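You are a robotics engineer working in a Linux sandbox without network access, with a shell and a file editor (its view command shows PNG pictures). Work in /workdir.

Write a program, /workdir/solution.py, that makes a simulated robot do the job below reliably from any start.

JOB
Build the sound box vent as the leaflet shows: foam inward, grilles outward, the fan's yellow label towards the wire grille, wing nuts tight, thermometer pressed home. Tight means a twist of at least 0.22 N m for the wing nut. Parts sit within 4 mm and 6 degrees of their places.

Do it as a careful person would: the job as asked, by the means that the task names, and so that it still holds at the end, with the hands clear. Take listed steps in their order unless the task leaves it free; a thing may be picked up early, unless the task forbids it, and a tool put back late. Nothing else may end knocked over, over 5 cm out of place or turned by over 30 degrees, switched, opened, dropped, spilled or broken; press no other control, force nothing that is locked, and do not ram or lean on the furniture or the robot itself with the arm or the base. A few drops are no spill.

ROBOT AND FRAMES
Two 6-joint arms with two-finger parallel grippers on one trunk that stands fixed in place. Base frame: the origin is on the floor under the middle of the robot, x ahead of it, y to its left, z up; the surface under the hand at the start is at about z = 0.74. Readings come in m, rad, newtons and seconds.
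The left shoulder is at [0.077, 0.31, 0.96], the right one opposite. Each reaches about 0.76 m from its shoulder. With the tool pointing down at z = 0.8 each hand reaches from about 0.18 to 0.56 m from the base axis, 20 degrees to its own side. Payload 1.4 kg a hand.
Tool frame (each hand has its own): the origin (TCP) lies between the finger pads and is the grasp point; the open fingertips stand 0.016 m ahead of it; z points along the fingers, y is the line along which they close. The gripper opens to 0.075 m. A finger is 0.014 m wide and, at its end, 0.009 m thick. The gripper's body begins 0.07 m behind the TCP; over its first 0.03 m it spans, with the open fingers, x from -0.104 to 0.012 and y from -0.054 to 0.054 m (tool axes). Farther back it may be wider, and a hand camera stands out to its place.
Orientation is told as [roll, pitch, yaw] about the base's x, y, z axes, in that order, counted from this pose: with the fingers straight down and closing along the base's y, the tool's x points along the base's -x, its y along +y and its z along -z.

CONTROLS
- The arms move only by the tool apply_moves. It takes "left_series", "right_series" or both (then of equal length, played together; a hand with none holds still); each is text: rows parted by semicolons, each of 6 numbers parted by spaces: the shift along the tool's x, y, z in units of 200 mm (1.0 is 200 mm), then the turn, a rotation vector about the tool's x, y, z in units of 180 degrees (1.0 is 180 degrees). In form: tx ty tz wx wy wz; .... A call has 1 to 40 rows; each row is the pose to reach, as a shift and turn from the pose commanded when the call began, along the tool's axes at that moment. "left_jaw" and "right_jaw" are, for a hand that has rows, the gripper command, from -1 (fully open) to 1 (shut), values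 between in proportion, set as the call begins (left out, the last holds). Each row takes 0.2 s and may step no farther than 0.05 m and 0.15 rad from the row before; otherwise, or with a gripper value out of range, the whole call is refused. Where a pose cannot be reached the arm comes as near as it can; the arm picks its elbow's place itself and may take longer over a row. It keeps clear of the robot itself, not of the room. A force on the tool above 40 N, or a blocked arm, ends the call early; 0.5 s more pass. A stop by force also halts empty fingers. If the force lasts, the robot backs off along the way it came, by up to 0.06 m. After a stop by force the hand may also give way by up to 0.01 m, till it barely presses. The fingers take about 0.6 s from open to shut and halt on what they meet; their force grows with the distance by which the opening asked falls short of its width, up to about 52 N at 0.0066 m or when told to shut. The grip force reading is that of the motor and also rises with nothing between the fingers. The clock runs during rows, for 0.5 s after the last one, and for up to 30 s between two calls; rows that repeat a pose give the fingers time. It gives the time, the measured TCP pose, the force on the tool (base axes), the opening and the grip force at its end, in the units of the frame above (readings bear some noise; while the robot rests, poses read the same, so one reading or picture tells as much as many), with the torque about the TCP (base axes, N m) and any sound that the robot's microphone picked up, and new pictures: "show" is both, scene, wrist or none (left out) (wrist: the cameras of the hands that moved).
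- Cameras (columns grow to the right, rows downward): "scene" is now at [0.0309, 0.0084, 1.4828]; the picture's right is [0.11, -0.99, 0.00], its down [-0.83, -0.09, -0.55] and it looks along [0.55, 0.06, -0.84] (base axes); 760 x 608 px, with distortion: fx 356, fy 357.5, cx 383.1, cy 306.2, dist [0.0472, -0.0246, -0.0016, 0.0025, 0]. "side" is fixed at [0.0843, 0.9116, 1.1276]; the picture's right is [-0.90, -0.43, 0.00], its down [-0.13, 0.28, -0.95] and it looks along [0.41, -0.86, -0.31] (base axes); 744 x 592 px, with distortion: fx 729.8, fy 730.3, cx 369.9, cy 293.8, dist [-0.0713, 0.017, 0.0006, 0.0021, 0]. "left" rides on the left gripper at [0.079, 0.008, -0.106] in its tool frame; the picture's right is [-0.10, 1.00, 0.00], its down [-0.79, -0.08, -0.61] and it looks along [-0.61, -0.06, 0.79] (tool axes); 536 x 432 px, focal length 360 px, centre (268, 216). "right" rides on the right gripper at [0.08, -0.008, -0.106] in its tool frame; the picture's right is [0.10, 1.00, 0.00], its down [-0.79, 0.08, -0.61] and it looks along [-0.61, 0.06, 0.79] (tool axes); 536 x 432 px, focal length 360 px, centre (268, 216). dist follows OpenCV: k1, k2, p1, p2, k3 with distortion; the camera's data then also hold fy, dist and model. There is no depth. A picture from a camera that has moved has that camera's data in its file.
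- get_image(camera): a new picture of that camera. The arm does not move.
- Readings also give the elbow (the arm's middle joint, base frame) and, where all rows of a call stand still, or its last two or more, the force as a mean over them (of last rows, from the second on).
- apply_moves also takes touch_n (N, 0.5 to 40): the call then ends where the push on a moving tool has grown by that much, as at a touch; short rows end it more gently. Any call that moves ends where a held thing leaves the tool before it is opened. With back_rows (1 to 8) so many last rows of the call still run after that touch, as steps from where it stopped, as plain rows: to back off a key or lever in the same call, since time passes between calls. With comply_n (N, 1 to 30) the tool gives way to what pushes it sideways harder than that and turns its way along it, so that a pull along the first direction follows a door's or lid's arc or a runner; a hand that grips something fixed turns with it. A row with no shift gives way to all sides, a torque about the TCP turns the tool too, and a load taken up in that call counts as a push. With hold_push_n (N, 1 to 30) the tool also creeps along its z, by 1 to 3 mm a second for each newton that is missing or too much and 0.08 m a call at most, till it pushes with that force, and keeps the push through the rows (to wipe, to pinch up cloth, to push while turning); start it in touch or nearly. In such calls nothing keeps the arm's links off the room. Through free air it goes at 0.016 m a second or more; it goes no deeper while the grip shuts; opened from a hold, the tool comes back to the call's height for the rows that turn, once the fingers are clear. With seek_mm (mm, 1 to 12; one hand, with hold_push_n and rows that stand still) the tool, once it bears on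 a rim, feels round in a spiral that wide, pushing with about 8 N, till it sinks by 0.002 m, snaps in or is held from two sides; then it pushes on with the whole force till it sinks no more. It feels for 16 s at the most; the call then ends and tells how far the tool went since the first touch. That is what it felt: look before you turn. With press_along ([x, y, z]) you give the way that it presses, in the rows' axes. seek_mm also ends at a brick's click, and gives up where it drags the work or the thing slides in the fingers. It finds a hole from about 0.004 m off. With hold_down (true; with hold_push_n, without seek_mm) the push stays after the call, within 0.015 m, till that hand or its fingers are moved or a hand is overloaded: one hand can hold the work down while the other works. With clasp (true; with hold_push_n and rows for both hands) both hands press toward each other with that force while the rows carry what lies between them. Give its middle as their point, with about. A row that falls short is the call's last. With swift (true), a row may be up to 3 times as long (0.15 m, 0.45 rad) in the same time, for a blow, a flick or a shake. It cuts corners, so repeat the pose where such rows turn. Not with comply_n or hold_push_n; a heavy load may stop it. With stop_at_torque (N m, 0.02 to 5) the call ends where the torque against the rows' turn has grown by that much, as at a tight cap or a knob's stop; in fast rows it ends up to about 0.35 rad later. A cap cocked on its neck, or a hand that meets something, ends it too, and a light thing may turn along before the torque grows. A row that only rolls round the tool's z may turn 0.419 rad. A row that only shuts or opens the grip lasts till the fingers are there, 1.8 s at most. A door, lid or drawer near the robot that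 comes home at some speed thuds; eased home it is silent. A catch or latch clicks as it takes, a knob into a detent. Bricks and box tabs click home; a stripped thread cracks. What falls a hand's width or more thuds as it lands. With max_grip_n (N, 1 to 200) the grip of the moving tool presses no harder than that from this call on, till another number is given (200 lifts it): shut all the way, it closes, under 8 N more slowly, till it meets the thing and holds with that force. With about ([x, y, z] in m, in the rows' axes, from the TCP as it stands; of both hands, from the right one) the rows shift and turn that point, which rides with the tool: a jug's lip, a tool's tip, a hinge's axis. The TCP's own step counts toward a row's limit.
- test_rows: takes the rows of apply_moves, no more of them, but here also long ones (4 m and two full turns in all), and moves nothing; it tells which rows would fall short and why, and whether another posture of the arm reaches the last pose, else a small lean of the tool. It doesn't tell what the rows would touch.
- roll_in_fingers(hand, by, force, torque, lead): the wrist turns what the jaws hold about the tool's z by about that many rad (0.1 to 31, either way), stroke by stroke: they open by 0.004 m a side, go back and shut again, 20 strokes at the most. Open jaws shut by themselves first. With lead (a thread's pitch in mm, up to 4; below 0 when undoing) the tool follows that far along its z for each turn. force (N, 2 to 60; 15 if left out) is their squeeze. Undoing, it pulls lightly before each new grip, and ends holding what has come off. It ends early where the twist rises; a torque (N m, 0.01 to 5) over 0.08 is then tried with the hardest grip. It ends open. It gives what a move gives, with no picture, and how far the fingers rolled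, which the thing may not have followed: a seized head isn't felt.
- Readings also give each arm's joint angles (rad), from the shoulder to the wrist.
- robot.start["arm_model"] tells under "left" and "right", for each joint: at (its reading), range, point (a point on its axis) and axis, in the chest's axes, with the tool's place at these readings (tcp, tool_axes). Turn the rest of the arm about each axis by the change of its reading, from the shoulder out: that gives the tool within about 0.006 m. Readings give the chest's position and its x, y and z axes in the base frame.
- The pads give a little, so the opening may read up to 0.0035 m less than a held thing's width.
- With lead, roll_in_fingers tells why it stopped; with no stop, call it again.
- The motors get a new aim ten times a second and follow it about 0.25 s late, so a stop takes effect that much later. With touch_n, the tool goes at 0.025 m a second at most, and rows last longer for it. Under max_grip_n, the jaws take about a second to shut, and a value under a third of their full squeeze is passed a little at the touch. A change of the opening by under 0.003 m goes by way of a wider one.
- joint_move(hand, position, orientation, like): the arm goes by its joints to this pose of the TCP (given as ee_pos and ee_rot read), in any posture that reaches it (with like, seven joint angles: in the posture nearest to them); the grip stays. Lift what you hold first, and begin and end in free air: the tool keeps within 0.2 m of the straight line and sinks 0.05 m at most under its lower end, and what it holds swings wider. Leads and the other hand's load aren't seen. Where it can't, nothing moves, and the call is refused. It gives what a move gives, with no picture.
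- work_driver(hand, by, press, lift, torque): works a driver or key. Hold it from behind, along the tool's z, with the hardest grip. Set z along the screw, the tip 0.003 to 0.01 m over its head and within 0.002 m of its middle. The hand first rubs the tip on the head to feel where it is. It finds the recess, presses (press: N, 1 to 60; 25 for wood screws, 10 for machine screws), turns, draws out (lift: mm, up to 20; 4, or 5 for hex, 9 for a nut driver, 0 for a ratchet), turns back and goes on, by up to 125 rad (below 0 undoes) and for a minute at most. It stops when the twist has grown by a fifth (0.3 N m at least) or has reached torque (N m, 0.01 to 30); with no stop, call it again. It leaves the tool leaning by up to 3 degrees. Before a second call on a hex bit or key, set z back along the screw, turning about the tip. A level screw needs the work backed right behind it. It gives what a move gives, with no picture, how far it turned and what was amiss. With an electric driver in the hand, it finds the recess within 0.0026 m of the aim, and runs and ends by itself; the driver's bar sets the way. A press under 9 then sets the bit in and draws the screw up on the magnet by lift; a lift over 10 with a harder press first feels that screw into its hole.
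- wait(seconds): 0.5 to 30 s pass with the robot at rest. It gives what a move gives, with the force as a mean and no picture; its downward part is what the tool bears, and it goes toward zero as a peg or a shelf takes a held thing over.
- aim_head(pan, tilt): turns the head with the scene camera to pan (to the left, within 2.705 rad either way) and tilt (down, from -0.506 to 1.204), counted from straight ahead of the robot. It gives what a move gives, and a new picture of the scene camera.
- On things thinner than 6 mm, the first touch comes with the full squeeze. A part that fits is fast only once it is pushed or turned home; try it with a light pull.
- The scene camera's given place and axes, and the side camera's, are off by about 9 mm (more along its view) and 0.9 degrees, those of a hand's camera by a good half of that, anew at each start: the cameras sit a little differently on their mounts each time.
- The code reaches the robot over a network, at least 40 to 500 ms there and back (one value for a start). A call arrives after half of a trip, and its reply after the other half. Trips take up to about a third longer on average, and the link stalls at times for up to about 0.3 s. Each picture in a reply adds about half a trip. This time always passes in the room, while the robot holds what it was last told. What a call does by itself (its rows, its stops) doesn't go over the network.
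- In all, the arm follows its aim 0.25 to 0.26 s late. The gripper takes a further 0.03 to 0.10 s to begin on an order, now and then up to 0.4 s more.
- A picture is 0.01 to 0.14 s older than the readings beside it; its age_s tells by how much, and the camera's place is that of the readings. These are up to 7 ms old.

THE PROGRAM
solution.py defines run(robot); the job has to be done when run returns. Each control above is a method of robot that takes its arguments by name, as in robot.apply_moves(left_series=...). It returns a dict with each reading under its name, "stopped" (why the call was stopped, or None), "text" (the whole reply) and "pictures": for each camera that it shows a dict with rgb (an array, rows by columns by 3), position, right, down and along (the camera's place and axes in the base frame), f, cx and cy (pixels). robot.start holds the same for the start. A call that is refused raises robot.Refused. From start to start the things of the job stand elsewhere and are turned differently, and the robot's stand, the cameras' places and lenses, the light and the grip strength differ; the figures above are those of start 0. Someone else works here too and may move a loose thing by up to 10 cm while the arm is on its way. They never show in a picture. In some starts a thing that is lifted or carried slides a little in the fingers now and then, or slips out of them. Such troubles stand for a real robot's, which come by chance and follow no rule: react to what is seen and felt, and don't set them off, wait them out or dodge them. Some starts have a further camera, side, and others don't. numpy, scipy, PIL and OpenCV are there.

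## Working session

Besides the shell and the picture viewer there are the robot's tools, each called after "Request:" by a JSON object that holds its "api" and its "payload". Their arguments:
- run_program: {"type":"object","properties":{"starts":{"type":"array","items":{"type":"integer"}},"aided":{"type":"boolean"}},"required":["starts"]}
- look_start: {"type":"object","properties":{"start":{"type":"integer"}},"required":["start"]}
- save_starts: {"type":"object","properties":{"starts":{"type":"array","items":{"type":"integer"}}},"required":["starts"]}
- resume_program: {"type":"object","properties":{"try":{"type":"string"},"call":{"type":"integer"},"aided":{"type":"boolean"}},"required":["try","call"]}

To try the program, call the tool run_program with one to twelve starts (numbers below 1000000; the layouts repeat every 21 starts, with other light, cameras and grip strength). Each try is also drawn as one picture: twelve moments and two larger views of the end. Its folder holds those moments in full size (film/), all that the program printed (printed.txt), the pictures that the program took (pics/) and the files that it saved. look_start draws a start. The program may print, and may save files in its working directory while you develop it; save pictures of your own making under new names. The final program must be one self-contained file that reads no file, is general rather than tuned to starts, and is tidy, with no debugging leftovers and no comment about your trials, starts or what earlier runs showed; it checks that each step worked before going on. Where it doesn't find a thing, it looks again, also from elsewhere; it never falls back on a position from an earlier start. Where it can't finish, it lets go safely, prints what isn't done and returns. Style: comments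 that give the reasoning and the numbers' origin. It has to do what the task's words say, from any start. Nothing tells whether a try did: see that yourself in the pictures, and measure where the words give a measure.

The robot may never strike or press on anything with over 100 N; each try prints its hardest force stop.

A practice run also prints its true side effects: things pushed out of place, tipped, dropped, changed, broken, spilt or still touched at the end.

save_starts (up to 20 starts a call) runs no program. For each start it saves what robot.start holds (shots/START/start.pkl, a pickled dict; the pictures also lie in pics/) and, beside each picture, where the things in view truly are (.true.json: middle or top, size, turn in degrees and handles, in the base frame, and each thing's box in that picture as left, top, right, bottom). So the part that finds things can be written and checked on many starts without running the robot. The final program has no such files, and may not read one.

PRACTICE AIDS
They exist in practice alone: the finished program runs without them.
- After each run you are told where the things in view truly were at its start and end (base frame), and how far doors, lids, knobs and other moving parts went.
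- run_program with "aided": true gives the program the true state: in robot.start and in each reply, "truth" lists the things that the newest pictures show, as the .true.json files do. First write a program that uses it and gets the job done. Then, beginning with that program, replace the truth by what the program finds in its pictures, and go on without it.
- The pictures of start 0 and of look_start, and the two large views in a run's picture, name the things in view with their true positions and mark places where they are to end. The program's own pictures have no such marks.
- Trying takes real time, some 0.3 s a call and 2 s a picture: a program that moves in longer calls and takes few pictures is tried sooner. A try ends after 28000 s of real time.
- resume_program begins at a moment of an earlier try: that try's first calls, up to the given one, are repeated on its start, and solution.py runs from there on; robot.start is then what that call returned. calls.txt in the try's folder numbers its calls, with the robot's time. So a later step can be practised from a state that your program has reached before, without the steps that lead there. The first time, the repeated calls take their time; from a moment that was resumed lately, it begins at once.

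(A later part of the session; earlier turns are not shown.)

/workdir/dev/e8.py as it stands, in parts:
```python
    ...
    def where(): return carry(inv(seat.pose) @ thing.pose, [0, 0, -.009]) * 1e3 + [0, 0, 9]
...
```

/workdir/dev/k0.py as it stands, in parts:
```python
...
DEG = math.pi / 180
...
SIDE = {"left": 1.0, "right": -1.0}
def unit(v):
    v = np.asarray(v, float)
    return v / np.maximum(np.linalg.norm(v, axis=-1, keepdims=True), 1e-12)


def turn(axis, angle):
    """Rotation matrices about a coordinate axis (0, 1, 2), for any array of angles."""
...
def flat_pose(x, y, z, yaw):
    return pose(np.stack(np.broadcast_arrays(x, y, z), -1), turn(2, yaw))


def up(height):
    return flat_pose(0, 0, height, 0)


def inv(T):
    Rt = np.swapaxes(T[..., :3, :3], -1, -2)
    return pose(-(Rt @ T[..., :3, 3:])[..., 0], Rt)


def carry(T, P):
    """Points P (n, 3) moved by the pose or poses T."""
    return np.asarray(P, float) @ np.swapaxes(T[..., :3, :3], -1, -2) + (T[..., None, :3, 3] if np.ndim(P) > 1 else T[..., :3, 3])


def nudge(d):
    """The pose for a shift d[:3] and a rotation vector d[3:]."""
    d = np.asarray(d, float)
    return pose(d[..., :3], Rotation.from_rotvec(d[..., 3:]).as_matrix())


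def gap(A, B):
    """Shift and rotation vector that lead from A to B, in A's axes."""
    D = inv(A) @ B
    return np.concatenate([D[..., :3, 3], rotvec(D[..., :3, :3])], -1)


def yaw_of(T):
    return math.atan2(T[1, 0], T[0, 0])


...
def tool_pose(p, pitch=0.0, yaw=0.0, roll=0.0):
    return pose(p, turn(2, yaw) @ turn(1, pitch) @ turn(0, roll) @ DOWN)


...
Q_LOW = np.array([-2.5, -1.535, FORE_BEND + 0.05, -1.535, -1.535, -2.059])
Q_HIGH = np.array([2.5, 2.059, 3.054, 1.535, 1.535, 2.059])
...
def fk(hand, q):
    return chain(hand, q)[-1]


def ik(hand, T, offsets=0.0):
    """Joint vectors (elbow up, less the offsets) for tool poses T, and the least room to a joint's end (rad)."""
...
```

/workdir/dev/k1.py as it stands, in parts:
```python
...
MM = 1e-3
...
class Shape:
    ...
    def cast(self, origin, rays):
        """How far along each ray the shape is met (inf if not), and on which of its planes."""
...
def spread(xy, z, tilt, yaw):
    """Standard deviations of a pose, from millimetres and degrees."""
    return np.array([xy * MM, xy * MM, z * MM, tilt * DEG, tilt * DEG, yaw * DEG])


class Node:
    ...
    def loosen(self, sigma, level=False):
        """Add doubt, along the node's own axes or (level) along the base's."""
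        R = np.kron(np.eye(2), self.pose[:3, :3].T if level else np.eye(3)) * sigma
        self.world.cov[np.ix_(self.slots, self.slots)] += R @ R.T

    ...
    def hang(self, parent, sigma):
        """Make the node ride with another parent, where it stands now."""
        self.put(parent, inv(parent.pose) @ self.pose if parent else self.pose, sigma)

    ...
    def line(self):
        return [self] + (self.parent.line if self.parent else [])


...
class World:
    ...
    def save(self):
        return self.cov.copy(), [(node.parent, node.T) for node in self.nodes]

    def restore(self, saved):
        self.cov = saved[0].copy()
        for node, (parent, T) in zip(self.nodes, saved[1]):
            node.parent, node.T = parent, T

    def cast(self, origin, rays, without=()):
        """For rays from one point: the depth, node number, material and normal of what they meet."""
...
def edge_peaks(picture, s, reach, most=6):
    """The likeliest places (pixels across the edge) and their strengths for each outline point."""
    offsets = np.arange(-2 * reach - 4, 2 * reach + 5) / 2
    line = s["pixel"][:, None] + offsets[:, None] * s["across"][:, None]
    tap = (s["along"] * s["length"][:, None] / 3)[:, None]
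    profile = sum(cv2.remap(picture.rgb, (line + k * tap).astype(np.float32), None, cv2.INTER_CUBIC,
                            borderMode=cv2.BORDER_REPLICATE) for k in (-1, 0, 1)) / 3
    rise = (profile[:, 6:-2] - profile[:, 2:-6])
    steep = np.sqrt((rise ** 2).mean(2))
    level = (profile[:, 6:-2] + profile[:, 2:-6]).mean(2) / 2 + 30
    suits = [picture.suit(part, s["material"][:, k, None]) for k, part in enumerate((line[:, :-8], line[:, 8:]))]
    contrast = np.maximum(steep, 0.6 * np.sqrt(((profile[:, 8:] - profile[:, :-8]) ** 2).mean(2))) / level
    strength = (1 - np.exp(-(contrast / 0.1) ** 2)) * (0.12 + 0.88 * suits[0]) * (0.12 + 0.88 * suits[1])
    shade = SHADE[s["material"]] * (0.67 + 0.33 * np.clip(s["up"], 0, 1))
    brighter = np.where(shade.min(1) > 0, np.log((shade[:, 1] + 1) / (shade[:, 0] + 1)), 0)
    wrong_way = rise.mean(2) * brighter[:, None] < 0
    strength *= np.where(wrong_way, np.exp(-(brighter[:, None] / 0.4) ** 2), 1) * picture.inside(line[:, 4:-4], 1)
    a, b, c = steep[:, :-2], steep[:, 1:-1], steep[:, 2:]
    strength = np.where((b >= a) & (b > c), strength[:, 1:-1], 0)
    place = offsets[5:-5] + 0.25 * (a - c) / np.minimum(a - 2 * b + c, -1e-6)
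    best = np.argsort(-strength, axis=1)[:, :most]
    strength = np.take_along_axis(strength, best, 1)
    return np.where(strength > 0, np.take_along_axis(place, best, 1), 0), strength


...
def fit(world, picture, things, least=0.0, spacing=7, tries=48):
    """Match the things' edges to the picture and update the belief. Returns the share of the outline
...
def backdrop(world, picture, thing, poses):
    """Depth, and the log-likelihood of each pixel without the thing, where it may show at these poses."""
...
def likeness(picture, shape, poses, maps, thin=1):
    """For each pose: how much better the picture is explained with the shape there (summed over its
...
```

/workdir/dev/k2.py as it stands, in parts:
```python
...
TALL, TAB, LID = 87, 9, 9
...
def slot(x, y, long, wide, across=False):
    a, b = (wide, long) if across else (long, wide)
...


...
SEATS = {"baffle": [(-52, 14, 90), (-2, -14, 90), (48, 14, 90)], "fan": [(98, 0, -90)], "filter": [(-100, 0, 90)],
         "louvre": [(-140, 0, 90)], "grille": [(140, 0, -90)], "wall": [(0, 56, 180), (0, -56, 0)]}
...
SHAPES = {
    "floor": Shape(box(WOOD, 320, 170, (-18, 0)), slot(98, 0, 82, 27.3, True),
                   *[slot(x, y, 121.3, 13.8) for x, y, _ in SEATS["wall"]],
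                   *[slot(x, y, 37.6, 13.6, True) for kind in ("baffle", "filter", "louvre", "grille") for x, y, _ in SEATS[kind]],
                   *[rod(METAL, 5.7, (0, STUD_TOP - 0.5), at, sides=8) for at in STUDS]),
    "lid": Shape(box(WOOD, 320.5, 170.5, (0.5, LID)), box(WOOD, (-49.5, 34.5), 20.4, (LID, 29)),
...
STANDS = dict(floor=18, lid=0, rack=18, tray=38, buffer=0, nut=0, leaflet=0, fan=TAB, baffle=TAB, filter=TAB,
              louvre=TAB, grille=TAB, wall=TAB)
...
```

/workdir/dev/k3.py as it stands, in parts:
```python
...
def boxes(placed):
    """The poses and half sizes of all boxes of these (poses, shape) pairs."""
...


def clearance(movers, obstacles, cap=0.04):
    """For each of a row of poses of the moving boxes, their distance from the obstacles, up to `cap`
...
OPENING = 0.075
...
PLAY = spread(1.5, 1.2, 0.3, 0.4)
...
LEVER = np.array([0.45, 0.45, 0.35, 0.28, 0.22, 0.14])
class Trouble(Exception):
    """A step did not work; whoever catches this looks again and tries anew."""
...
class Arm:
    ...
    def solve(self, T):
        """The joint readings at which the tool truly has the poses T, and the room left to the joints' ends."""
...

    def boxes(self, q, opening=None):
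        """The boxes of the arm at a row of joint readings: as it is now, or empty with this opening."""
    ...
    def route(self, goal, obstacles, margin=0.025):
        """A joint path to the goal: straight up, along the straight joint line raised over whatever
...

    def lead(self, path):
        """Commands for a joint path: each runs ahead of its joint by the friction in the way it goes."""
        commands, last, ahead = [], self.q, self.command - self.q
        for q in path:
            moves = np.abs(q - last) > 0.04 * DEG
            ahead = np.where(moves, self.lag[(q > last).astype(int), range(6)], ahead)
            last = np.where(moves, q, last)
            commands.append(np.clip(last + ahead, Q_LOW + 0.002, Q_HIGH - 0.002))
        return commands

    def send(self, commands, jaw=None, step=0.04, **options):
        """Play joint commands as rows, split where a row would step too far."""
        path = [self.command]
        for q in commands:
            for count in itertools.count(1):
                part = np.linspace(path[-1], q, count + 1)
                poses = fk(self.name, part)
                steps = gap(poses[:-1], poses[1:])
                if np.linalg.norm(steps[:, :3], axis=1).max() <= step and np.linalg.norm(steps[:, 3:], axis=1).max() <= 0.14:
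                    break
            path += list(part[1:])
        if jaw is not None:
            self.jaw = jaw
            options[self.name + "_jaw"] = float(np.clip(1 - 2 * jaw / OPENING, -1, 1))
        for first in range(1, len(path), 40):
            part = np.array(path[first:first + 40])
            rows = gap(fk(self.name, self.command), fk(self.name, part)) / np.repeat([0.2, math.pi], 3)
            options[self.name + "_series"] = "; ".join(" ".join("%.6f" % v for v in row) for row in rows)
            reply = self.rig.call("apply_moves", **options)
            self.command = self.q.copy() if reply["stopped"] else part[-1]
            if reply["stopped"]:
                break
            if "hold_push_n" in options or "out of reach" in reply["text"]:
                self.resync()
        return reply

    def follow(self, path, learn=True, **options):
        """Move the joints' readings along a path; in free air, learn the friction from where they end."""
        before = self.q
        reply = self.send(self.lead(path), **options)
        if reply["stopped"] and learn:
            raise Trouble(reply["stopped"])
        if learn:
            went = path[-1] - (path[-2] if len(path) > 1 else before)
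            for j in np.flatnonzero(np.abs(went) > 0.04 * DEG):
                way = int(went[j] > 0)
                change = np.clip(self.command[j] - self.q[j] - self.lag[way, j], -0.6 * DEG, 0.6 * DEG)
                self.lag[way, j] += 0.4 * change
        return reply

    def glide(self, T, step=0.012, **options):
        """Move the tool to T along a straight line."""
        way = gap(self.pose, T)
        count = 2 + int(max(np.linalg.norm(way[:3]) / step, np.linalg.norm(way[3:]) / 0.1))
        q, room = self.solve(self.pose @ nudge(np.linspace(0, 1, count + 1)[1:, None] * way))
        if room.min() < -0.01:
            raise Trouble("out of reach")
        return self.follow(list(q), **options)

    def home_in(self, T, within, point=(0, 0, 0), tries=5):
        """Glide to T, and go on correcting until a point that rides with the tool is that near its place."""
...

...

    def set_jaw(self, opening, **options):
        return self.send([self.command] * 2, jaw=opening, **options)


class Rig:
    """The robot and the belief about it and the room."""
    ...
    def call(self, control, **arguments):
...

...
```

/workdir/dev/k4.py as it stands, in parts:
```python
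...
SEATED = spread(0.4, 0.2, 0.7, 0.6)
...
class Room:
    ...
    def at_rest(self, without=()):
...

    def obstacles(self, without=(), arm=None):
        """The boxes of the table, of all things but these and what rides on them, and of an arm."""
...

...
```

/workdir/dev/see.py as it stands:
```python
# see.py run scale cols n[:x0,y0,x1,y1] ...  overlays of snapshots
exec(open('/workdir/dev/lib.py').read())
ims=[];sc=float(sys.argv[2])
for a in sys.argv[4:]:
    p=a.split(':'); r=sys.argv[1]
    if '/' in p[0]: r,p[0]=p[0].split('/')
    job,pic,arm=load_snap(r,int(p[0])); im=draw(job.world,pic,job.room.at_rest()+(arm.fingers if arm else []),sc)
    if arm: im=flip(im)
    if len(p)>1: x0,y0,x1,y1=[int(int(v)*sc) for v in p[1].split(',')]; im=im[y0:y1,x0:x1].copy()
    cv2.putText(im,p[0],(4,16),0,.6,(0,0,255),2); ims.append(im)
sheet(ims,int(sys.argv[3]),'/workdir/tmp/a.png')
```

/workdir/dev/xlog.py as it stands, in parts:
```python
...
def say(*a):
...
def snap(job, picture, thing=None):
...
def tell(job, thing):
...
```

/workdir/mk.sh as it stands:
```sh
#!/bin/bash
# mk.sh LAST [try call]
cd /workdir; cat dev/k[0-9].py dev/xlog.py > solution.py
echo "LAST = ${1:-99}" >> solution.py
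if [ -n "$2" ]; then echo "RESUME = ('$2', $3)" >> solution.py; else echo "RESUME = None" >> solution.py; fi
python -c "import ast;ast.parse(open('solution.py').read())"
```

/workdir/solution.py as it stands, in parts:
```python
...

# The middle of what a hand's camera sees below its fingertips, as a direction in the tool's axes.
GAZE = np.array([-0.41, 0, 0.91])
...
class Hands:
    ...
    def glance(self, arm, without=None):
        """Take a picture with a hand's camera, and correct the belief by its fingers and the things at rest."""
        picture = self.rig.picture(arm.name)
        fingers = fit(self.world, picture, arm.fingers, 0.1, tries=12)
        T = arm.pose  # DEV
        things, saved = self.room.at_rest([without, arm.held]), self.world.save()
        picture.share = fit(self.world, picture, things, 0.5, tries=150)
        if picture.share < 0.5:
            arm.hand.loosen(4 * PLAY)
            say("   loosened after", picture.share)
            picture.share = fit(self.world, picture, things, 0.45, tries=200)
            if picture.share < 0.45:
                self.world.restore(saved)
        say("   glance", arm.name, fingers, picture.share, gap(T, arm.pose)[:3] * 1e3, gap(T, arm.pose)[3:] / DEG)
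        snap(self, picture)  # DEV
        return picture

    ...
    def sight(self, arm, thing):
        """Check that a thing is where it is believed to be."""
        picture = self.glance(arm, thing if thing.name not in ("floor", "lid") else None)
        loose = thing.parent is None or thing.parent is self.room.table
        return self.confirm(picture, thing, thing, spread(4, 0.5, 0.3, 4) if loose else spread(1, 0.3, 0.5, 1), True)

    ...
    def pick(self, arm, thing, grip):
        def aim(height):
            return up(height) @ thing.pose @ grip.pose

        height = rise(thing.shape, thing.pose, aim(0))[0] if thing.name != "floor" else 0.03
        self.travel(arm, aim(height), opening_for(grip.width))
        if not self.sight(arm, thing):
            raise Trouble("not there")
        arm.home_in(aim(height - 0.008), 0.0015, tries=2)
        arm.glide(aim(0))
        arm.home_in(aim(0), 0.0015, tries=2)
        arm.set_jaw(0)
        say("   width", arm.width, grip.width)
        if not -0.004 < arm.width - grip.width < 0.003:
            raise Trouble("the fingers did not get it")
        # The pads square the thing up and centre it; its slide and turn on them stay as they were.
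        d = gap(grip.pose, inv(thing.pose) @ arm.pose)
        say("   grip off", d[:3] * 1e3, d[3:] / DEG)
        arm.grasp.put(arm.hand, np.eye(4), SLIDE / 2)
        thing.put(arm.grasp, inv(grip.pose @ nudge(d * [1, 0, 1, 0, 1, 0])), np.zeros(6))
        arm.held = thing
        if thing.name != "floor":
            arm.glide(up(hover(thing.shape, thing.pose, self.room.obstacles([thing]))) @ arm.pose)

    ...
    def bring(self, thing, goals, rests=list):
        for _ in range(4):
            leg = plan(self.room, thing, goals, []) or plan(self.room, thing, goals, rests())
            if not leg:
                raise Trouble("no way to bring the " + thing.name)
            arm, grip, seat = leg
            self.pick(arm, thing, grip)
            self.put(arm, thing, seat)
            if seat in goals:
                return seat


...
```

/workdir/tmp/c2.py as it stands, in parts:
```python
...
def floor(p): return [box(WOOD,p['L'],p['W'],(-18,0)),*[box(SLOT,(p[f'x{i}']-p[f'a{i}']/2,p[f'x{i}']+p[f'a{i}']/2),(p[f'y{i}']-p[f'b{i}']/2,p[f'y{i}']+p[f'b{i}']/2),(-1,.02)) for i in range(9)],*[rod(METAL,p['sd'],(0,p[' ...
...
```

```bash
cd /workdir; cat > dev/k5.py <<'E'


# ---------------------------------------------------------------------------------------------
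# Choosing grips, hands and places to regrip.

X, Y, Z = np.eye(3)
# The corners of a fingertip, in the tool's axes (mm).
TIP = np.array([[8.3, 0, 15.6], [-4.2, 0, 15.6], [-11.1, 0, 9.3]])
Grip = collections.namedtuple("Grip", "pose width cost")


def pinch(point, across, toward, depth=0.0):
    """The tool's pose (from mm) closing along `across`, the fingers pointing along `toward`,
    with the point that far ahead of the TCP."""
    return pose((point - depth * toward) * MM, np.stack([np.cross(across, toward), across, toward], -1))


def slant(degrees, way=X):
    """Straight down, leant towards a level direction."""
    return way * math.sin(degrees * DEG) - Z * math.cos(degrees * DEG)


def tip_pinch(across, tilt):
    """A pinch of a small thing that stands on its origin, the fingertips 1.5 mm above its base."""
    T = pinch(np.zeros(3), across, slant(tilt, np.cross(Z, across)))
    tips = carry(T, TIP * MM)
    return pose(-tips[:2].mean(0) * [1, 1, 0] + (1.5 * MM - tips[:, 2].min()) * Z) @ T


def level(degrees):
    return turn(2, degrees * DEG) @ X


@functools.cache
def grips(kind, dragging=False):
    """The ways to hold a thing, in its own axes, as arrays. The cost says how little a way is liked."""
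    low, high = SHAPES[kind].corners.min(0) / MM, SHAPES[kind].corners.max(0) / MM
    ways = []
    for flip, tilt in itertools.product((1, -1), range(-40, 41, 8)):
        lean = (tilt / 45) ** 2
        if kind in SEATS:
            # By the top edge, deep enough for the whole pad (it ends 10 mm behind the TCP).
            for x in range(-96, 97, 12) if kind == "wall" else (-20, 0, 20):
                point = np.array([x, (low[1] + high[1]) / 2, high[2] - 12])
                ways.append((pinch(point, flip * Y, slant(tilt)), high[1] - low[1], lean + abs(x) / 150))
        if kind == "baffle":
            # Across its width, which is the only way when it lies flat.
            for z, side in itertools.product((45, 70), (-88, 0, 88)):
                ways.append((pinch(z * Z, flip * X, slant(side + tilt, Y), 8), 60, 1.5))
        if kind == "floor":
            # By the web between a wall's slot and the board's edge.
            ways += [(pinch(y * Y + 9 * Z, flip * Y, slant(tilt)), 22.1, lean) for y in (-74, 74)]
        if kind == "lid" and not dragging:
            ways.append((pinch(np.array([-3, 0, 28]), flip * Y, slant(tilt)), 20.4, lean))
        if kind == "lid" and dragging:
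            # Leaning across the handle, one fingertip at its foot and the other over its far edge.
            for roll in range(-39, 40, 3):
                R = turn(0, roll * DEG)
                width = 20.4 * R[1, 1] + 19 * abs(R[2, 1])
                tips = np.array([-3, 0, 10]) - np.sign(roll) * (10.2 * Y - width / 2 * R @ Y)
                ways.append((pinch(tips, flip * R @ Y, R @ slant(tilt), 15), width, 3 * lean + abs(roll) / 15))
        if kind == "buffer":
            ways += [(tip_pinch(flip * level(a), tilt), 22, lean) for a in range(0, 180, 20)]
        if kind == "nut":
            # By the hub, the wings standing out between the fingers.
            ways.append((tip_pinch(flip * Y, tilt), 14, 3 * lean))
        if kind == "thermometer":
            for a, side in itertools.product(range(0, 180, 30), (0, 90, 180, 270)):
                across = flip * level(a)
                ways.append((pinch(6 * Z, across, slant(side + tilt, np.cross(Z, across)), 11), 37, lean / 4))
    poses, widths, costs = map(np.array, zip(*ways))
    return Grip(poses, widths * MM, costs)


class Seat:
    """A place for a thing: a pose on a parent; how deep the thing sinks in after its first touch; how far
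    aside (along its y) it comes down; and how far (rad) the hand must be able to turn it there."""

    def __init__(self, parent, T, depth=0.0, aside=0.0, twist=0.0, cost=0.0):
        self.parent, self.T, self.depth, self.aside, self.twist, self.cost = parent, T, depth, aside, twist, cost

    @property
    def pose(self):
        return self.parent.pose @ self.T


def opening_for(width):
    return np.minimum(width + 0.014, OPENING)


def hover(shape, T, obstacles):
    """How far a thing must rise from T to be 12 mm above whatever stands within 20 mm of it."""
    heights = np.arange(0.012, 0.2, 0.004)
    room = clearance(boxes([(up(heights) @ T, shape)]), obstacles, 0.02)
    return next((h for k, h in enumerate(heights) if (room[k:] >= np.minimum(0.02, 0.0115 + heights[k:] - h)).all()), 0.2)


def rise(thing, T, tool):
    """How far the tool must rise for its fingertips to be 15 mm above the thing at T (the floor's studs aside)."""
    corners = thing.shape.corners[:8 if thing.name == "floor" else None]
    return np.maximum(carry(T, corners)[..., 2].max(-1)[..., None] + 0.031 - tool[..., 2, 3], 0.02)


def strain(room):
    """The cost of a posture by the room (rad) it leaves to the joints' ends; 0.03 is kept for corrections."""
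    return np.where(room > 0.03, 0.012 / (np.abs(room - 0.03) + 0.01), np.inf)


class Planner:
    """Finds the hand, the grip and the stops on the way that bring a thing to one of its goals."""

    def __init__(self, room, thing, holder=None, dragging=False):
        self.room, self.thing, self.holder, self.dragging = room, thing, holder, dragging
        self.arms, self.around = list(room.rig.arms.values()), room.obstacles([thing])
        self.ways = grips(thing.name, dragging)
        if holder:
            present = inv(thing.pose) @ holder.pose, holder.width, 0
            self.ways = Grip(*(np.concatenate([[v], rest]) for v, rest in zip(present, self.ways)))

    def grip(self, number):
        return Grip(*(v[number] for v in self.ways))

    def costs(self, arm, seat, exact):
        """The cost of each grip at a seat (None: where the thing is), by reach and (exact) by clearance."""
        thing, ways = self.thing, self.ways
        present = (np.arange(len(ways.cost)) == 0) & bool(self.holder)
        if self.holder and not seat:
            return np.where(present & (arm is self.holder), 0, np.inf)
        place = seat.pose if seat else thing.pose
        tools = place @ ways.pose
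        lift = rise(thing, place, tools)
        if exact and not self.dragging:
            lift = np.maximum(lift, hover(thing.shape, place, self.around))
        (low, room), (high, more) = arm.solve(tools), arm.solve(up(lift) @ tools)
        room = np.minimum(room, more)
        if seat and seat.twist:
            turned = place @ pose(R=turn(2, np.linspace(0, seat.twist, 7)))[:, None] @ ways.pose
            room = np.minimum(room, arm.solve(turned)[1].min(0))
        cost = np.where((tools[:, 2, 2] < 0) & ~(present & (arm is not self.holder)), strain(room), np.inf)
        ok = np.flatnonzero(np.isfinite(cost))
        if exact and len(ok):
            opening = opening_for(ways.width[ok])
            spare = np.min([clearance(arm.boxes(q[ok], opening), self.around, 0.02) for q in (low, (low + high) / 2, high)], 0)
            if not self.dragging:
                own = clearance(arm.boxes(low[ok], opening), boxes([(place, thing.shape)]), 0.02)
                spare = np.where((own > 0) | present[ok], spare, -1)
            cost[ok] += np.where(spare > 0, 0.003 / (np.abs(spare) + 0.001), np.inf)
        return cost

    def leg(self, goals, rests=()):
        """The first leg (arm, grip, seat) of the cheapest way, putting the thing down on the rests to regrip
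        where need be. Clearance, which takes long, is reckoned only for the places that the best way uses."""
        seats = [None, *goals, *rests]
        fees = np.array([np.inf] + [seat.cost for seat in seats[1:]])
        cost = np.array([[self.costs(arm, seat, False) for seat in seats] for arm in self.arms])
        checked = set()
        while True:
            to_go = np.where(np.arange(len(seats)) <= len(goals), 0, np.inf)
            for _ in range(3):
                arriving = cost + (to_go + fees)[:, None]
                total = cost + (arriving.min(1) + self.ways.cost + 2)[:, None]
                to_go = np.minimum(to_go, total.min((0, 2)))
            if np.isinf(total[:, 0]).all():
                return None
            legs, at = [], 0
            while not 0 < at <= len(goals):
                a, g = np.unravel_index(total[:, at].argmin(), total[:, at].shape)
                legs.append((a, g, at, at := arriving[a, :, g].argmin()))
            unchecked = {(a, p) for a, _, *ends in legs for p in ends} - checked
            if not unchecked:
                a, g, _, p = legs[0]
                say("  plan", self.thing.name, [(self.arms[a].name, self.ways.pose[g, :3, 3] * 1e3, self.ways.pose[g, :3, 2], p) for a, g, _, p in legs], total[:, 0].min(), len(checked))
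                return self.arms[a], self.grip(g), seats[p]
            for a, p in unchecked:
                cost[a, p] = self.costs(self.arms[a], seats[p], True)
            checked |= unchecked
E
cat > dev/k6.py <<'E'


# ---------------------------------------------------------------------------------------------
# Looking, picking and putting.

# The middle of what a hand's camera sees below its fingertips, as a direction in the tool's axes.
GAZE = np.array([-0.41, 0, 0.91])
# How a thing may sit in the fingers, in the tool's axes: the pads fix all but a slide and a turn on them.
SLIDE = np.array([1 * MM, 0.15 * MM, 1 * MM, 0.3 * DEG, 1.5 * DEG, 0.3 * DEG])


def park_pose(hand):
    return tool_pose([0.25, 0.48 * SIDE[hand], 1.02], -0.1, 0.5 * SIDE[hand])


def middle(thing):
    return carry(thing.pose, thing.shape.centre)


class Hands:
    def __init__(self, robot):
        self.rig = Rig(robot)
        self.room, self.world, self.arms = Room(self.rig), self.rig.world, self.rig.arms

    def other(self, arm):
        return next(a for a in self.arms.values() if a is not arm)

    def drive(self, arm, goal):
        arm.follow(arm.route(goal, self.room.obstacles([arm.held], self.other(arm))), jaw=arm.jaw)

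    def park(self, arm):
        goal = ik(arm.name, park_pose(arm.name))[0]
        if np.abs(arm.q - goal).max() > 0.1:
            self.drive(arm, goal)

    def travel(self, arm, T):
        self.park(self.other(arm))
        goal, room = arm.solve(T)
        if room < 0:
            raise Trouble("out of reach")
        self.drive(arm, goal)

    def view(self, arm, point, distance, along=-Z, variety=0.0):
        """Bring an empty hand's camera about that far from a point, looking as nearly as it can along a direction."""
        other, random, count = self.other(arm), self.world.random, 1000
        if not other.held:
            self.park(other)
        far = distance * random.uniform(0.85, 1.2, count)
        R = tool_pose(np.zeros(3), random.uniform(-45, 25, count) * DEG, random.uniform(-180, 180, count) * DEG)[:, :3, :3]
        eye = point - R @ GAZE * far[:, None]
        q, room = arm.solve(pose(eye - R @ arm.camera.read[:3, 3], R))
        ok = np.flatnonzero(room > 0.05)
        if len(ok):
            ok = ok[clearance(arm.boxes(q[ok], OPENING), self.room.obstacles(arm=other)) > 0.03]
        cost = np.abs(far / distance - 1) - 2 * R @ GAZE @ unit(along) + 0.3 * np.linalg.norm((q - arm.q) * LEVER, axis=1)
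        cost += 0.1 * np.abs(q[:, 5]) + variety * random.normal(size=count)
        own = arm.links + arm.fingers + [arm.hand, arm.camera]
        for k in ok[np.argsort(cost[ok])][:60]:
            if self.world.cast(eye[k], (point - eye[k])[None], own)[0][0] > 1 - 0.05 / far[k]:
                arm.jaw = OPENING
                return self.drive(arm, q[k])
        raise Trouble("no view")

    def glance(self, arm, without=None):
        """Take a picture with a hand's camera, and correct the belief by its fingers and the things at rest."""
        picture = self.rig.picture(arm.name)
        fingers = fit(self.world, picture, arm.fingers, 0.1, tries=12)
        T = arm.pose  # DEV
        things, saved = self.room.at_rest([without, arm.held, self.other(arm).held]), self.world.save()
        picture.share = fit(self.world, picture, things, 0.5, tries=150)
        if picture.share < 0.5:
            arm.hand.loosen(4 * PLAY)
            say("   loosened after", picture.share)
            picture.share = fit(self.world, picture, things, 0.45, tries=200)
            if picture.share < 0.45:
                self.world.restore(saved)
        say("   glance", arm.name, fingers, picture.share, gap(T, arm.pose)[:3] * 1e3, gap(T, arm.pose)[3:] / DEG)
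        snap(self, picture)  # DEV
        return picture

    def confirm(self, picture, thing, node, sigma, level=False):
        """Match one thing anew, allowing its node that much change, or else four times as much. True if it is there."""
        saved, before, results = self.world.save(), thing.pose, []
        for scale in (1, 4):
            node.loosen(scale * sigma, level)
            share = fit(self.world, picture, [thing], tries=32 * scale)
            _, seen, suited = likeness(picture, thing.shape, thing.pose[None], backdrop(self.world, picture, thing, thing.pose[None]))
            say("   confirm", thing.name, scale, share, seen[0], suited[0], gap(before, thing.pose)[:3] * 1e3, gap(before, thing.pose)[3:] / DEG)
            snap(self, picture, thing)  # DEV
            if share > 0.55 and suited[0] > 0.75:
                return True
            if share > 0.3 and suited[0] > 0.65:
                results.append((share + suited[0] - 0.02 * scale, self.world.save()))
            self.world.restore(saved)
        if results:
            self.world.restore(max(results, key=lambda result: result[0])[1])
        return bool(results)

    def sight(self, arm, thing):
        """Check that a thing is where it is believed to be."""
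        picture = self.glance(arm, thing if thing.name not in ("floor", "lid") else None)
        sigma = spread(1, 0.3, 0.5, 1) if thing.parent else spread(3, 0.3, 0.3, 3)
        if not self.confirm(picture, thing, thing, sigma, True):
            raise Trouble(f"the {thing.name} is not where it was")

    def sight_held(self, arm, eye=None):
        if not self.confirm(self.glance(eye or arm), arm.held, arm.grasp, SLIDE):
            raise Trouble(f"the {arm.held.name} does not show in the fingers")

    def roomiest(self, arm, thing, width, tool):
        """The opening that leaves the fingers most room, towards the thing and towards its neighbours."""
        openings = np.minimum(width + np.array([0.01, 0.014, 0.019, 0.025]), OPENING)
        q = np.tile(arm.solve(tool)[0], (4, 1))
        around = self.room.obstacles([thing])
        room = np.min([clearance(arm.boxes(arm.solve(up(np.full(4, h)) @ tool)[0], openings), around) for h in (0.008, 0.02)], 0)
        return openings[np.argmax(np.minimum(room + 0.004, (openings - width) / 2) - 0.01 * openings)]

    def take(self, arm, thing, grip, force=200):
        """Come down on a thing and close the fingers on it."""
        def aim(height):
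            return up(height) @ thing.pose @ grip.pose

        height = rise(thing, thing.pose, aim(0))[0]
        arm.jaw = self.roomiest(arm, thing, grip.width, aim(0))
        self.travel(arm, aim(height))
        before = thing.pose
        self.sight(arm, thing)
        if np.linalg.norm(gap(before, thing.pose)[:3]) > 0.006:
            arm.glide(aim(height))
            self.sight(arm, thing)
        arm.home_in(aim(height - 0.008), 0.002, tries=2)
        arm.glide(aim(0.002))
        arm.home_in(aim(0), 0.0015, tries=2)
        self.close(arm, thing, grip, force)

    def close(self, arm, thing, grip, force=200):
        d = gap(grip.pose, inv(thing.pose) @ arm.pose)
        arm.set_jaw(0, max_grip_n=force)
        say("   width", arm.width, grip.width, "grip off", d[:3] * 1e3, d[3:] / DEG)
        if not -0.004 < arm.width - grip.width < 0.003:
            raise Trouble(f"the fingers did not get the {thing.name}")
        # The pads square the thing up and centre it; its slide and turn on them stay as they were.
        self.touched(thing.parent)
        arm.grasp.put(arm.hand, np.eye(4), SLIDE)
        thing.put(arm.grasp, inv(grip.pose @ nudge(d * [1, 0, 1, 0, 1, 0])), np.zeros(6))
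        arm.held, arm.held_width = thing, arm.width

    def touched(self, thing):
        """The board under a thing that was handled may have shifted a little."""
        if thing and thing.line[-1].name in STANDS:
            thing.line[-1].loosen(spread(1, 0, 0, 0.3), True)

    def pick(self, arm, thing, grip):
        self.take(arm, thing, grip)
        arm.glide(up(hover(thing.shape, thing.pose, self.room.obstacles([thing]))) @ arm.pose)

    def let_go(self, arm, parent, sigma):
        thing = arm.held
        arm.relax()
        arm.set_jaw(self.roomiest(arm, thing, arm.width, arm.pose))
        thing.hang(parent, sigma)
        self.touched(parent)
        arm.held = None
        arm.glide(up(rise(thing, thing.pose, arm.pose)[0]) @ arm.pose)

    def lower(self, arm, seat, eye=None):
        """Carry the held thing over a seat and bring it home there; `eye` is the hand that watches."""
        thing = arm.held
        foot = thing.shape.corners[:, 2].min() * Z

        def move(height, within, tries, aside=0.0):
            aim = up(height) @ seat.pose @ pose(aside * Y) @ inv(thing.pose) @ arm.pose
            arm.home_in(aim, within, carry(inv(arm.pose) @ thing.pose, foot), tries)

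        def press(height):
            arm.glide(up(height) @ seat.pose @ inv(thing.pose) @ arm.pose, 0.004, learn=False)
            say("   down", gap(seat.pose, thing.pose)[:3] * 1e3, gap(seat.pose, thing.pose)[3:] / DEG, arm.force)

        def above():
            return (carry(thing.pose, foot) - carry(seat.pose, foot))[2]

        height = hover(thing.shape, seat.pose, self.room.obstacles([thing]))
        self.travel(arm, up(height) @ seat.pose @ pose(seat.aside * Y) @ inv(thing.pose) @ arm.pose)
        self.sight_held(arm)
        if eye:
            self.view(eye, carry(seat.pose, np.zeros(3)) + [0, 0.13 * SIDE[eye.name], 0], 0.27, [0, -SIDE[eye.name], -0.8])
            self.sight_held(arm, eye)
        for h in np.arange(height, seat.depth + 0.02, -0.025):
            move(h, 0.0015, 2, seat.aside)
            if above() > h + 0.008:
                raise Trouble(f"the {thing.name} is held up on its way down")
        if not seat.depth:
            move(0.007, 0.002, 2)
            return press(-0.003)
        for _ in range(3):
            move(seat.depth + 0.008, 0.001, 2)
            self.sight_held(arm, eye)
            move(seat.depth + 0.005, 0.0007, 3)
            press(seat.depth - 0.011)
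            rim = above()
            if rim > seat.depth - 0.0055:
                arm.seek()
                say("   sought", gap(seat.pose, thing.pose)[:3] * 1e3, gap(seat.pose, thing.pose)[3:] / DEG, arm.force)
            if above() < max(rim - 0.0015, seat.depth - 0.0055):
                press(-0.003)
                if above() < 0.0035:
                    return
            arm.relax()
            arm.glide(up(seat.depth + 0.008 - above()) @ arm.pose, learn=False)
        raise Trouble(f"the {thing.name} does not go home")

    def put(self, arm, seat):
        thing = arm.held
        self.lower(arm, seat, self.other(arm) if thing.name == "lid" else None)
        self.let_go(arm, seat.parent, SEATED)
        if seat.depth:
            thing.put(seat.parent, seat.T, spread(1, 2, 1, 1))
        else:
            thing.loosen(spread(2, 2, 2, 3), True)
        self.sight(arm, thing)
        say("   lies", gap(seat.pose, thing.pose)[:3] * 1e3, gap(seat.pose, thing.pose)[3:] / DEG)
        tell(self, thing)  # DEV
        if seat.depth:
            thing.put(seat.parent, seat.T, SEATED)

    def bring(self, thing, goals, rests=list):
        for _ in range(4):
            planner = Planner(self.room, thing)
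            leg = planner.leg(goals) or planner.leg(goals, rests())
            if not leg:
                raise Trouble("no way to bring the " + thing.name)
            arm, grip, seat = leg
            self.pick(arm, thing, grip)
            self.put(arm, seat)
            if seat in goals:
                return seat

    def drag(self, thing, x, ys, force=200):
        """Slide a board towards the robot, to the nearest free place from x on, and square it to the base."""
        start, around = thing.pose, self.room.obstacles([thing])
        around = around[0][1:], around[1][1:]
        spare = min(0.008, clearance(boxes([(start[None], thing.shape)]), around)[0] - 0.001)
        goals = []
        for x, y in itertools.product(np.arange(x, start[0, 3] - 0.01, 0.01), ys):
            T = flat_pose(x, y, start[2, 3], math.copysign(math.pi / 2, yaw_of(start)))
            way = start @ nudge(np.linspace(0, 1, 12)[:, None] * gap(start, T))
            if clearance(boxes([(way, thing.shape)]), around).min() > spare:
                goals.append(Seat(self.room.table, inv(self.room.table.pose) @ T, cost=40 * x + 10 * abs(y - ys[0])))
        leg = goals and Planner(self.room, thing, dragging=True).leg(goals)
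        if not leg:
            raise Trouble(f"the {thing.name} cannot be drawn nearer")
        arm, grip, goal = leg
        self.take(arm, thing, grip, force)
        for _ in range(2):
            arm.glide(goal.pose @ inv(thing.pose) @ arm.pose, learn=False)
        self.let_go(arm, None, np.zeros(6))
        thing.put(None, flat_pose(*thing.pose[:2, 3], start[2, 3], yaw_of(thing.pose)), spread(3, 0.3, 0.05, 2))
        self.view(arm, thing.pose[:3, 3], 0.3)
        self.sight(arm, thing)
        tell(self, thing)  # DEV
E
cat > dev/k7.py <<'E'


class Job(Hands):
    def survey(self):
        for name, arm in self.arms.items():
            raised = up(max(0, 0.97 - arm.pose[2, 3])) @ arm.pose
            arm.follow([ik(name, raised)[0], ik(name, park_pose(name))[0]], jaw=OPENING)
        self.rig.call("aim_head", pan=0.0, tilt=0.95)
        self.room.survey(self.rig.picture("scene"))
        self.floor, self.lid = self.room.things["floor"][0], self.room.things["lid"][0]

    def calibrate(self):
        for name in ("right", "left"):
            arm = self.arms[name]
            for point, far in ((self.floor.pose[:3, 3], 0.34), (self.room.things["tray" if name == "right" else "rack"][0].pose[:3, 3], 0.3)):
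                self.view(arm, point, far)
                self.glance(arm)

    def draw_near(self):
        x, y = self.floor.pose[:2, 3]
        if x > 0.39:
            self.drag(self.floor, 0.37, [y, y - 0.01, y + 0.01])

    def seats(self, kind, k, both=False):
        x, y, yaw = SEATS[kind][k]
        return [Seat(self.floor, place(x, y, yaw + a), TAB * MM, -0.003 * (kind == "wall")) for a in ((0, 180) if both else (0,))]

    def wall_slots(self):
        return [Seat(self.floor, place(x, y, yaw), TAB * MM) for x in (-30, 0, 30) for y in (-56, 56) for yaw in (0, 180)]

    def panel(self, kind, k):
        thing = self.room.things[kind][k]
        self.bring(thing, self.seats(kind, k, kind in ("baffle", "filter")), self.wall_slots)

    def steps(self):
        P = functools.partial
        return [self.survey, self.calibrate, self.draw_near] + [P(self.panel, "baffle", k) for k in (2, 1, 0)] + [
            P(self.panel, "fan", 0), P(self.panel, "filter", 0), P(self.panel, "louvre", 0), P(self.panel, "grille", 0),
            P(self.panel, "wall", 0), P(self.panel, "wall", 1)]
E
python - <<'E'
s=open('dev/k3.py').read()
a=s.index('    def lead(self'); b=s.index('    def send(self')
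s=s[:a]+s[b:]
a=s.index('    def follow(self'); b=s.index('    def glide(self')
s=s[:a]+'''    def follow(self, path, learn=True, **options):
        """Move the joints' readings along a path: each command runs ahead of its joint by the friction
        in the way it goes. In free air, that friction is learnt from where the joints come to rest."""
        commands, last, ahead, way = [], self.q, self.command - self.q, np.full(6, -1)
        for q in path:
            moves = np.abs(q - last) > 0.04 * DEG
            way, last = np.where(moves, q > last, way), np.where(moves, q, last)
            ahead = np.where(moves, self.lag[way, range(6)], ahead)
            commands.append(np.clip(last + ahead, Q_LOW + 0.002, Q_HIGH - 0.002))
        reply = self.send(commands, **options)
        if reply["stopped"] and (learn or "left the tool" in reply["stopped"]):
            raise Trouble(reply["stopped"])
        for j in np.flatnonzero((way >= 0) & learn):
            self.lag[way[j], j] += 0.4 * np.clip(self.command[j] - self.q[j] - self.lag[way[j], j], -0.6 * DEG, 0.6 * DEG)
        return reply

'''+s[b:]
s=s.replace('''    def set_jaw(self''','''    def relax(self):
        """Stop pressing: command each joint into the middle of its friction."""
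        self.send([self.q + self.lag.mean(0)])

    def seek(self, width=5, force=8):
        """Feel for a hole in a spiral, pressing straight down."""
        down = fk(self.name, self.command)[:3, :3].T @ [0, 0, -1]
        self.send([self.command] * 2, hold_push_n=force, seek_mm=width, press_along=down.tolist())

    def set_jaw(self''')
open('dev/k3.py','w').write(s)
s=open('dev/k6.py').read()
s=s.replace("        q = np.tile(arm.solve(tool)[0], (4, 1))\n","")
open('dev/k6.py','w').write(s)
s=open('dev/k1.py').read()
s=s.replace('''    level = (profile''','''    light = (profile''').replace('''.mean(2))) / level''','''.mean(2))) / light''')
open('dev/k1.py','w').write(s)
s=open('dev/k5.py').read()
s=s.replace('def level(degrees)','def heading(degrees)').replace('level(a)','heading(a)')
open('dev/k5.py','w').write(s)
E
./mk.sh 99
```

```text
(no output)
```

Request:
{"api": "run_program", "payload": {"starts": [49], "aided": true}}

```text
start 49: the program ran to its end; ended at 76 s after 22 calls; force stops 0; side effects: sv floor is still touched; picture: runs/013_start49/film.png
truly, at the start (base frame, m): vent floor middle [0.495, -0.028, 0.807], turned -90.0 degrees; side wall middle [0.56, 0.347, 0.797], turned 0.0 degrees; side wall middle [0.56, 0.292, 0.797], turned 0.0 degrees; foam baffle middle [0.656, 0.424, 0.788], turned 8.0 degrees; foam baffle middle [0.435, 0.438, 0.788], turned 168.0 degrees; foam baffle middle [0.79, 0.237, 0.788], turned 150.0 degrees; louvre panel middle [0.442, 0.174, 0.797], turned 0.0 degrees; wire grille panel middle [0.678, 0.174, 0.797], turned 0.0 degrees; blue dust filter middle [0.56, 0.175, 0.797], turned 0.0 degrees; cooling fan middle [0.568, -0.385, 0.818], turned 11.0 degrees; vent lid middle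 [0.698, -0.046, 0.755], turned -86.0 degrees; rubber buffer middle [0.433, -0.265, 0.782], turned -95.0 degrees; rubber buffer middle [0.428, -0.32, 0.782], turned -95.0 degrees; rubber buffer middle [0.424, -0.374, 0.782], turned -95.0 degrees; rubber buffer middle [0.419, -0.429, 0.782], turned -95.0 degrees; wing nut middle [0.493, -0.27, 0.787], turned -5.0 degrees
truly, at the end (base frame, m): vent floor middle [0.498, -0.029, 0.807], turned -90.0 degrees; side wall middle [0.56, 0.347, 0.797], turned 0.0 degrees; side wall middle [0.56, 0.292, 0.797], turned 0.0 degrees; foam baffle middle [0.656, 0.424, 0.788], turned 8.0 degrees; foam baffle middle [0.435, 0.438, 0.788], turned 168.0 degrees; foam baffle middle [0.79, 0.237, 0.788], turned 150.0 degrees; louvre panel middle [0.442, 0.174, 0.797], turned 0.0 degrees; wire grille panel middle [0.678, 0.174, 0.797], turned 0.0 degrees; blue dust filter middle [0.56, 0.175, 0.797], turned 0.0 degrees; cooling fan middle [0.568, -0.385, 0.818], turned 11.0 degrees; vent lid middle [0.698, -0.046, 0.755], turned -86.0 degrees; rubber buffer middle [0.433, -0.265, 0.782], turned -95.0 degrees; rubber buffer middle [0.428, -0.32, 0.782], turned -95.0 degrees; rubber buffer middle [0.424, -0.374, 0.782], turned -95.0 degrees; rubber buffer middle [0.419, -0.429, 0.782], turned -95.0 degrees; wing nut middle [0.493, -0.27, 0.787], turned -5.0 degrees
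```

```bash
cd /workdir; cut -c1-200 runs/013_start49/out.txt | grep -v '^      @'; python dev/see.py 013 1.2 2 $(ls runs/013_start49 | grep snap | tail -1 | tr -dc 0-9)
```

```text
== step 0  call 0 cpu 0.83
rack 1.92 (0.33 35863.46 16462.00) (1.92 0.92 0.64 0.38)
leaflet 2.49 (0.84 15725.01 18905.15) (-0 2.49 0.18 0.53)
tray 2.80 (0.64 22613.55 10830.60) (2.80 1.34 1.15 2.02 1.45 0.52 0.40 1.20 0.51 0.85 1.43 2.02 1.35)
floor 3.35 (0.79 21134.80 9733.78) (3.35 2.86 3.35 0.87 1.20 1.04 0.98 1.93 1.13 1.15 2.86)
lid 3.46 (0.81 14407.99 6391.22) (3.46 3.37 1.08 2.14 2.08 1.25 0.67 0.86 0.70 2.11 3.37)
fan 2.63 (0.81 1393.31 1172.80) (2.92 2.22 2.92 2.21 2.93 2.22)
baffle 1.96 (0.43 2094.97 1159.30) (2.25 2.19 2.18 2.26 2.01)
baffle 2.09 (0.52 1098.21 696.57) (2.32 2.10 2.15 2.11 2.39)
baffle 2.01 (0.49 1092.13 679.18) (2.30 2.31 2.31 0.32 2.06)
== step 1  call 4 cpu 16.01
   glance right 0.41 0.79 [1.4 7.3 -5.8] [-1.7 3.2 -0.3]
   glance right 0.46 0.64 [0.2 1.7 -1.2] [-0.5 0.4 -0.1]
   glance left 0.31 0.75 [3.3 20.4 1.8] [-0.8 3.7 -0.3]
   loosened after 0.15
   glance left 0.51 0.67 [14.7 -2.8 4.4] [-1.5 -0.3 -0.3]
== step 2  call 13 cpu 22.61
  plan floor ((right [0.0 -74.0 9.0] [0.0 0.0 -1.0] 1)) 17.39 8
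   glance right 0.39 0.73 [-2.2 2.0 3.5] [0.1 0.2 0.2]
   confirm floor 1 0.73 86748.93 0.92 [-0.0 0.0 0.0] [-0.1 0.0 0.1]
   width 0.0002 0.0221 grip off [-0.4 -0.3 -7.7] [0.1 -0.1 0.0]
Traceback (most recent call last):
  File "solution.py", line 1583, in run
    step()
    ~~~~^^
  File "solution.py", line 1506, in draw_near
    self.drag(self.floor, 0.37, [y, y - 0.01, y + 0.01])
    ~~~~~~~~~^^^^^^^^^^^^^^^^^^^^^^^^^^^^^^^^^^^^^^^^^^^
  File "solution.py", line 1477, in drag
    self.take(arm, thing, grip, force)
    ~~~~~~~~~^^^^^^^^^^^^^^^^^^^^^^^^^
  File "solution.py", line 1358, in take
    self.close(arm, thing, grip, force)
    ~~~~~~~~~~^^^^^^^^^^^^^^^^^^^^^^^^^
  File "solution.py", line 1365, in close
    raise Trouble(f"the fingers did not get the {thing.name}")
<run_path>.Trouble: the fingers did not get the floor
```

View /workdir/runs/013_start49/film.png

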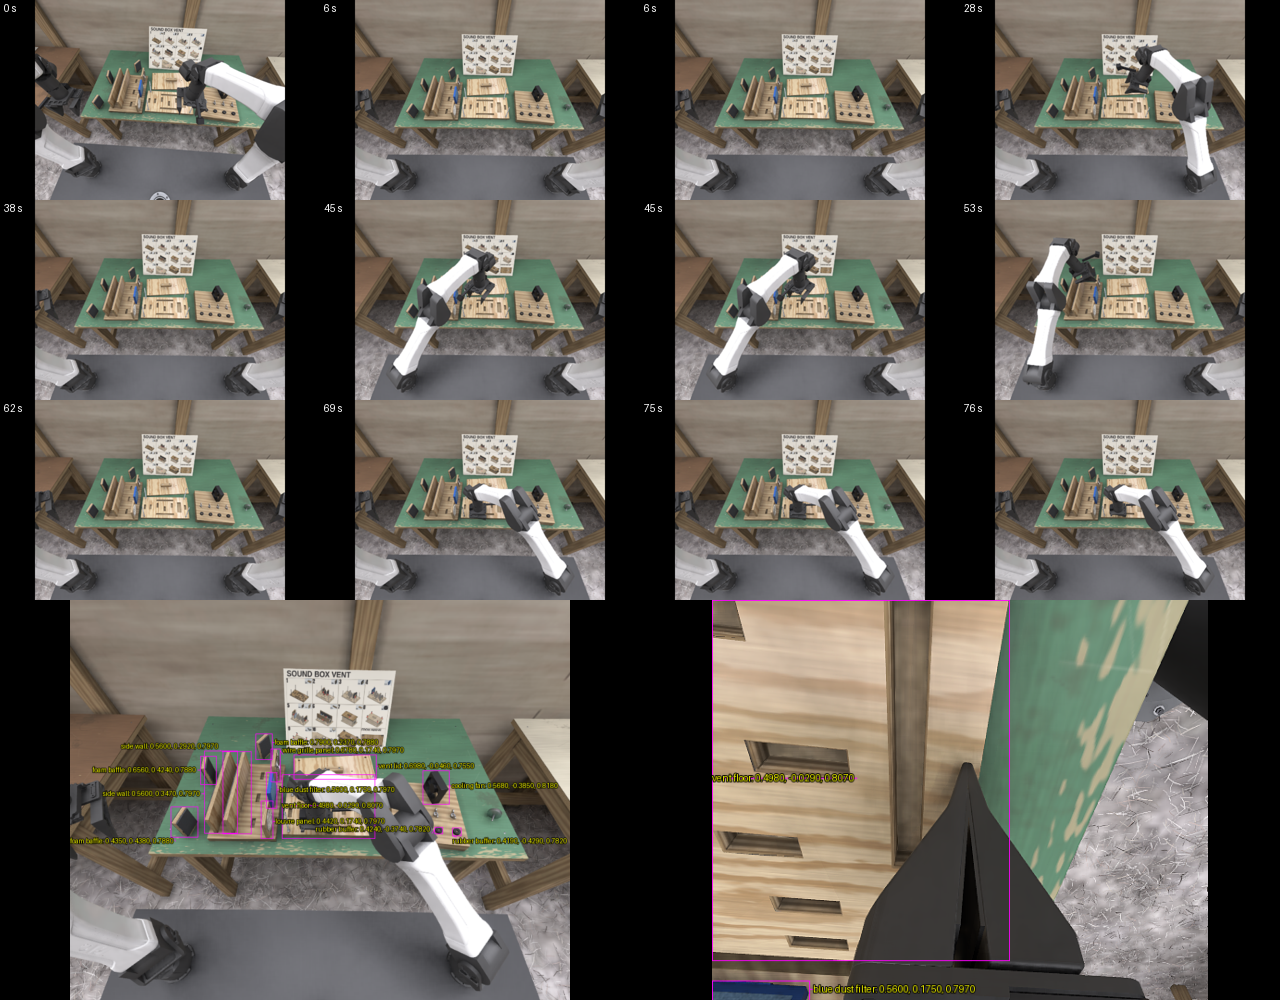

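```bash
cd /workdir; python - <<'E'
s=open('dev/k6.py').read()
s=s.replace('''        openings = np.minimum(width + np''','''        if thing.name == "floor":
            return width + 0.009  # One finger goes into a slot.
        openings = np.minimum(width + np''')
open('dev/k6.py','w').write(s)
E
./mk.sh 99
```

```text
(no output)
```

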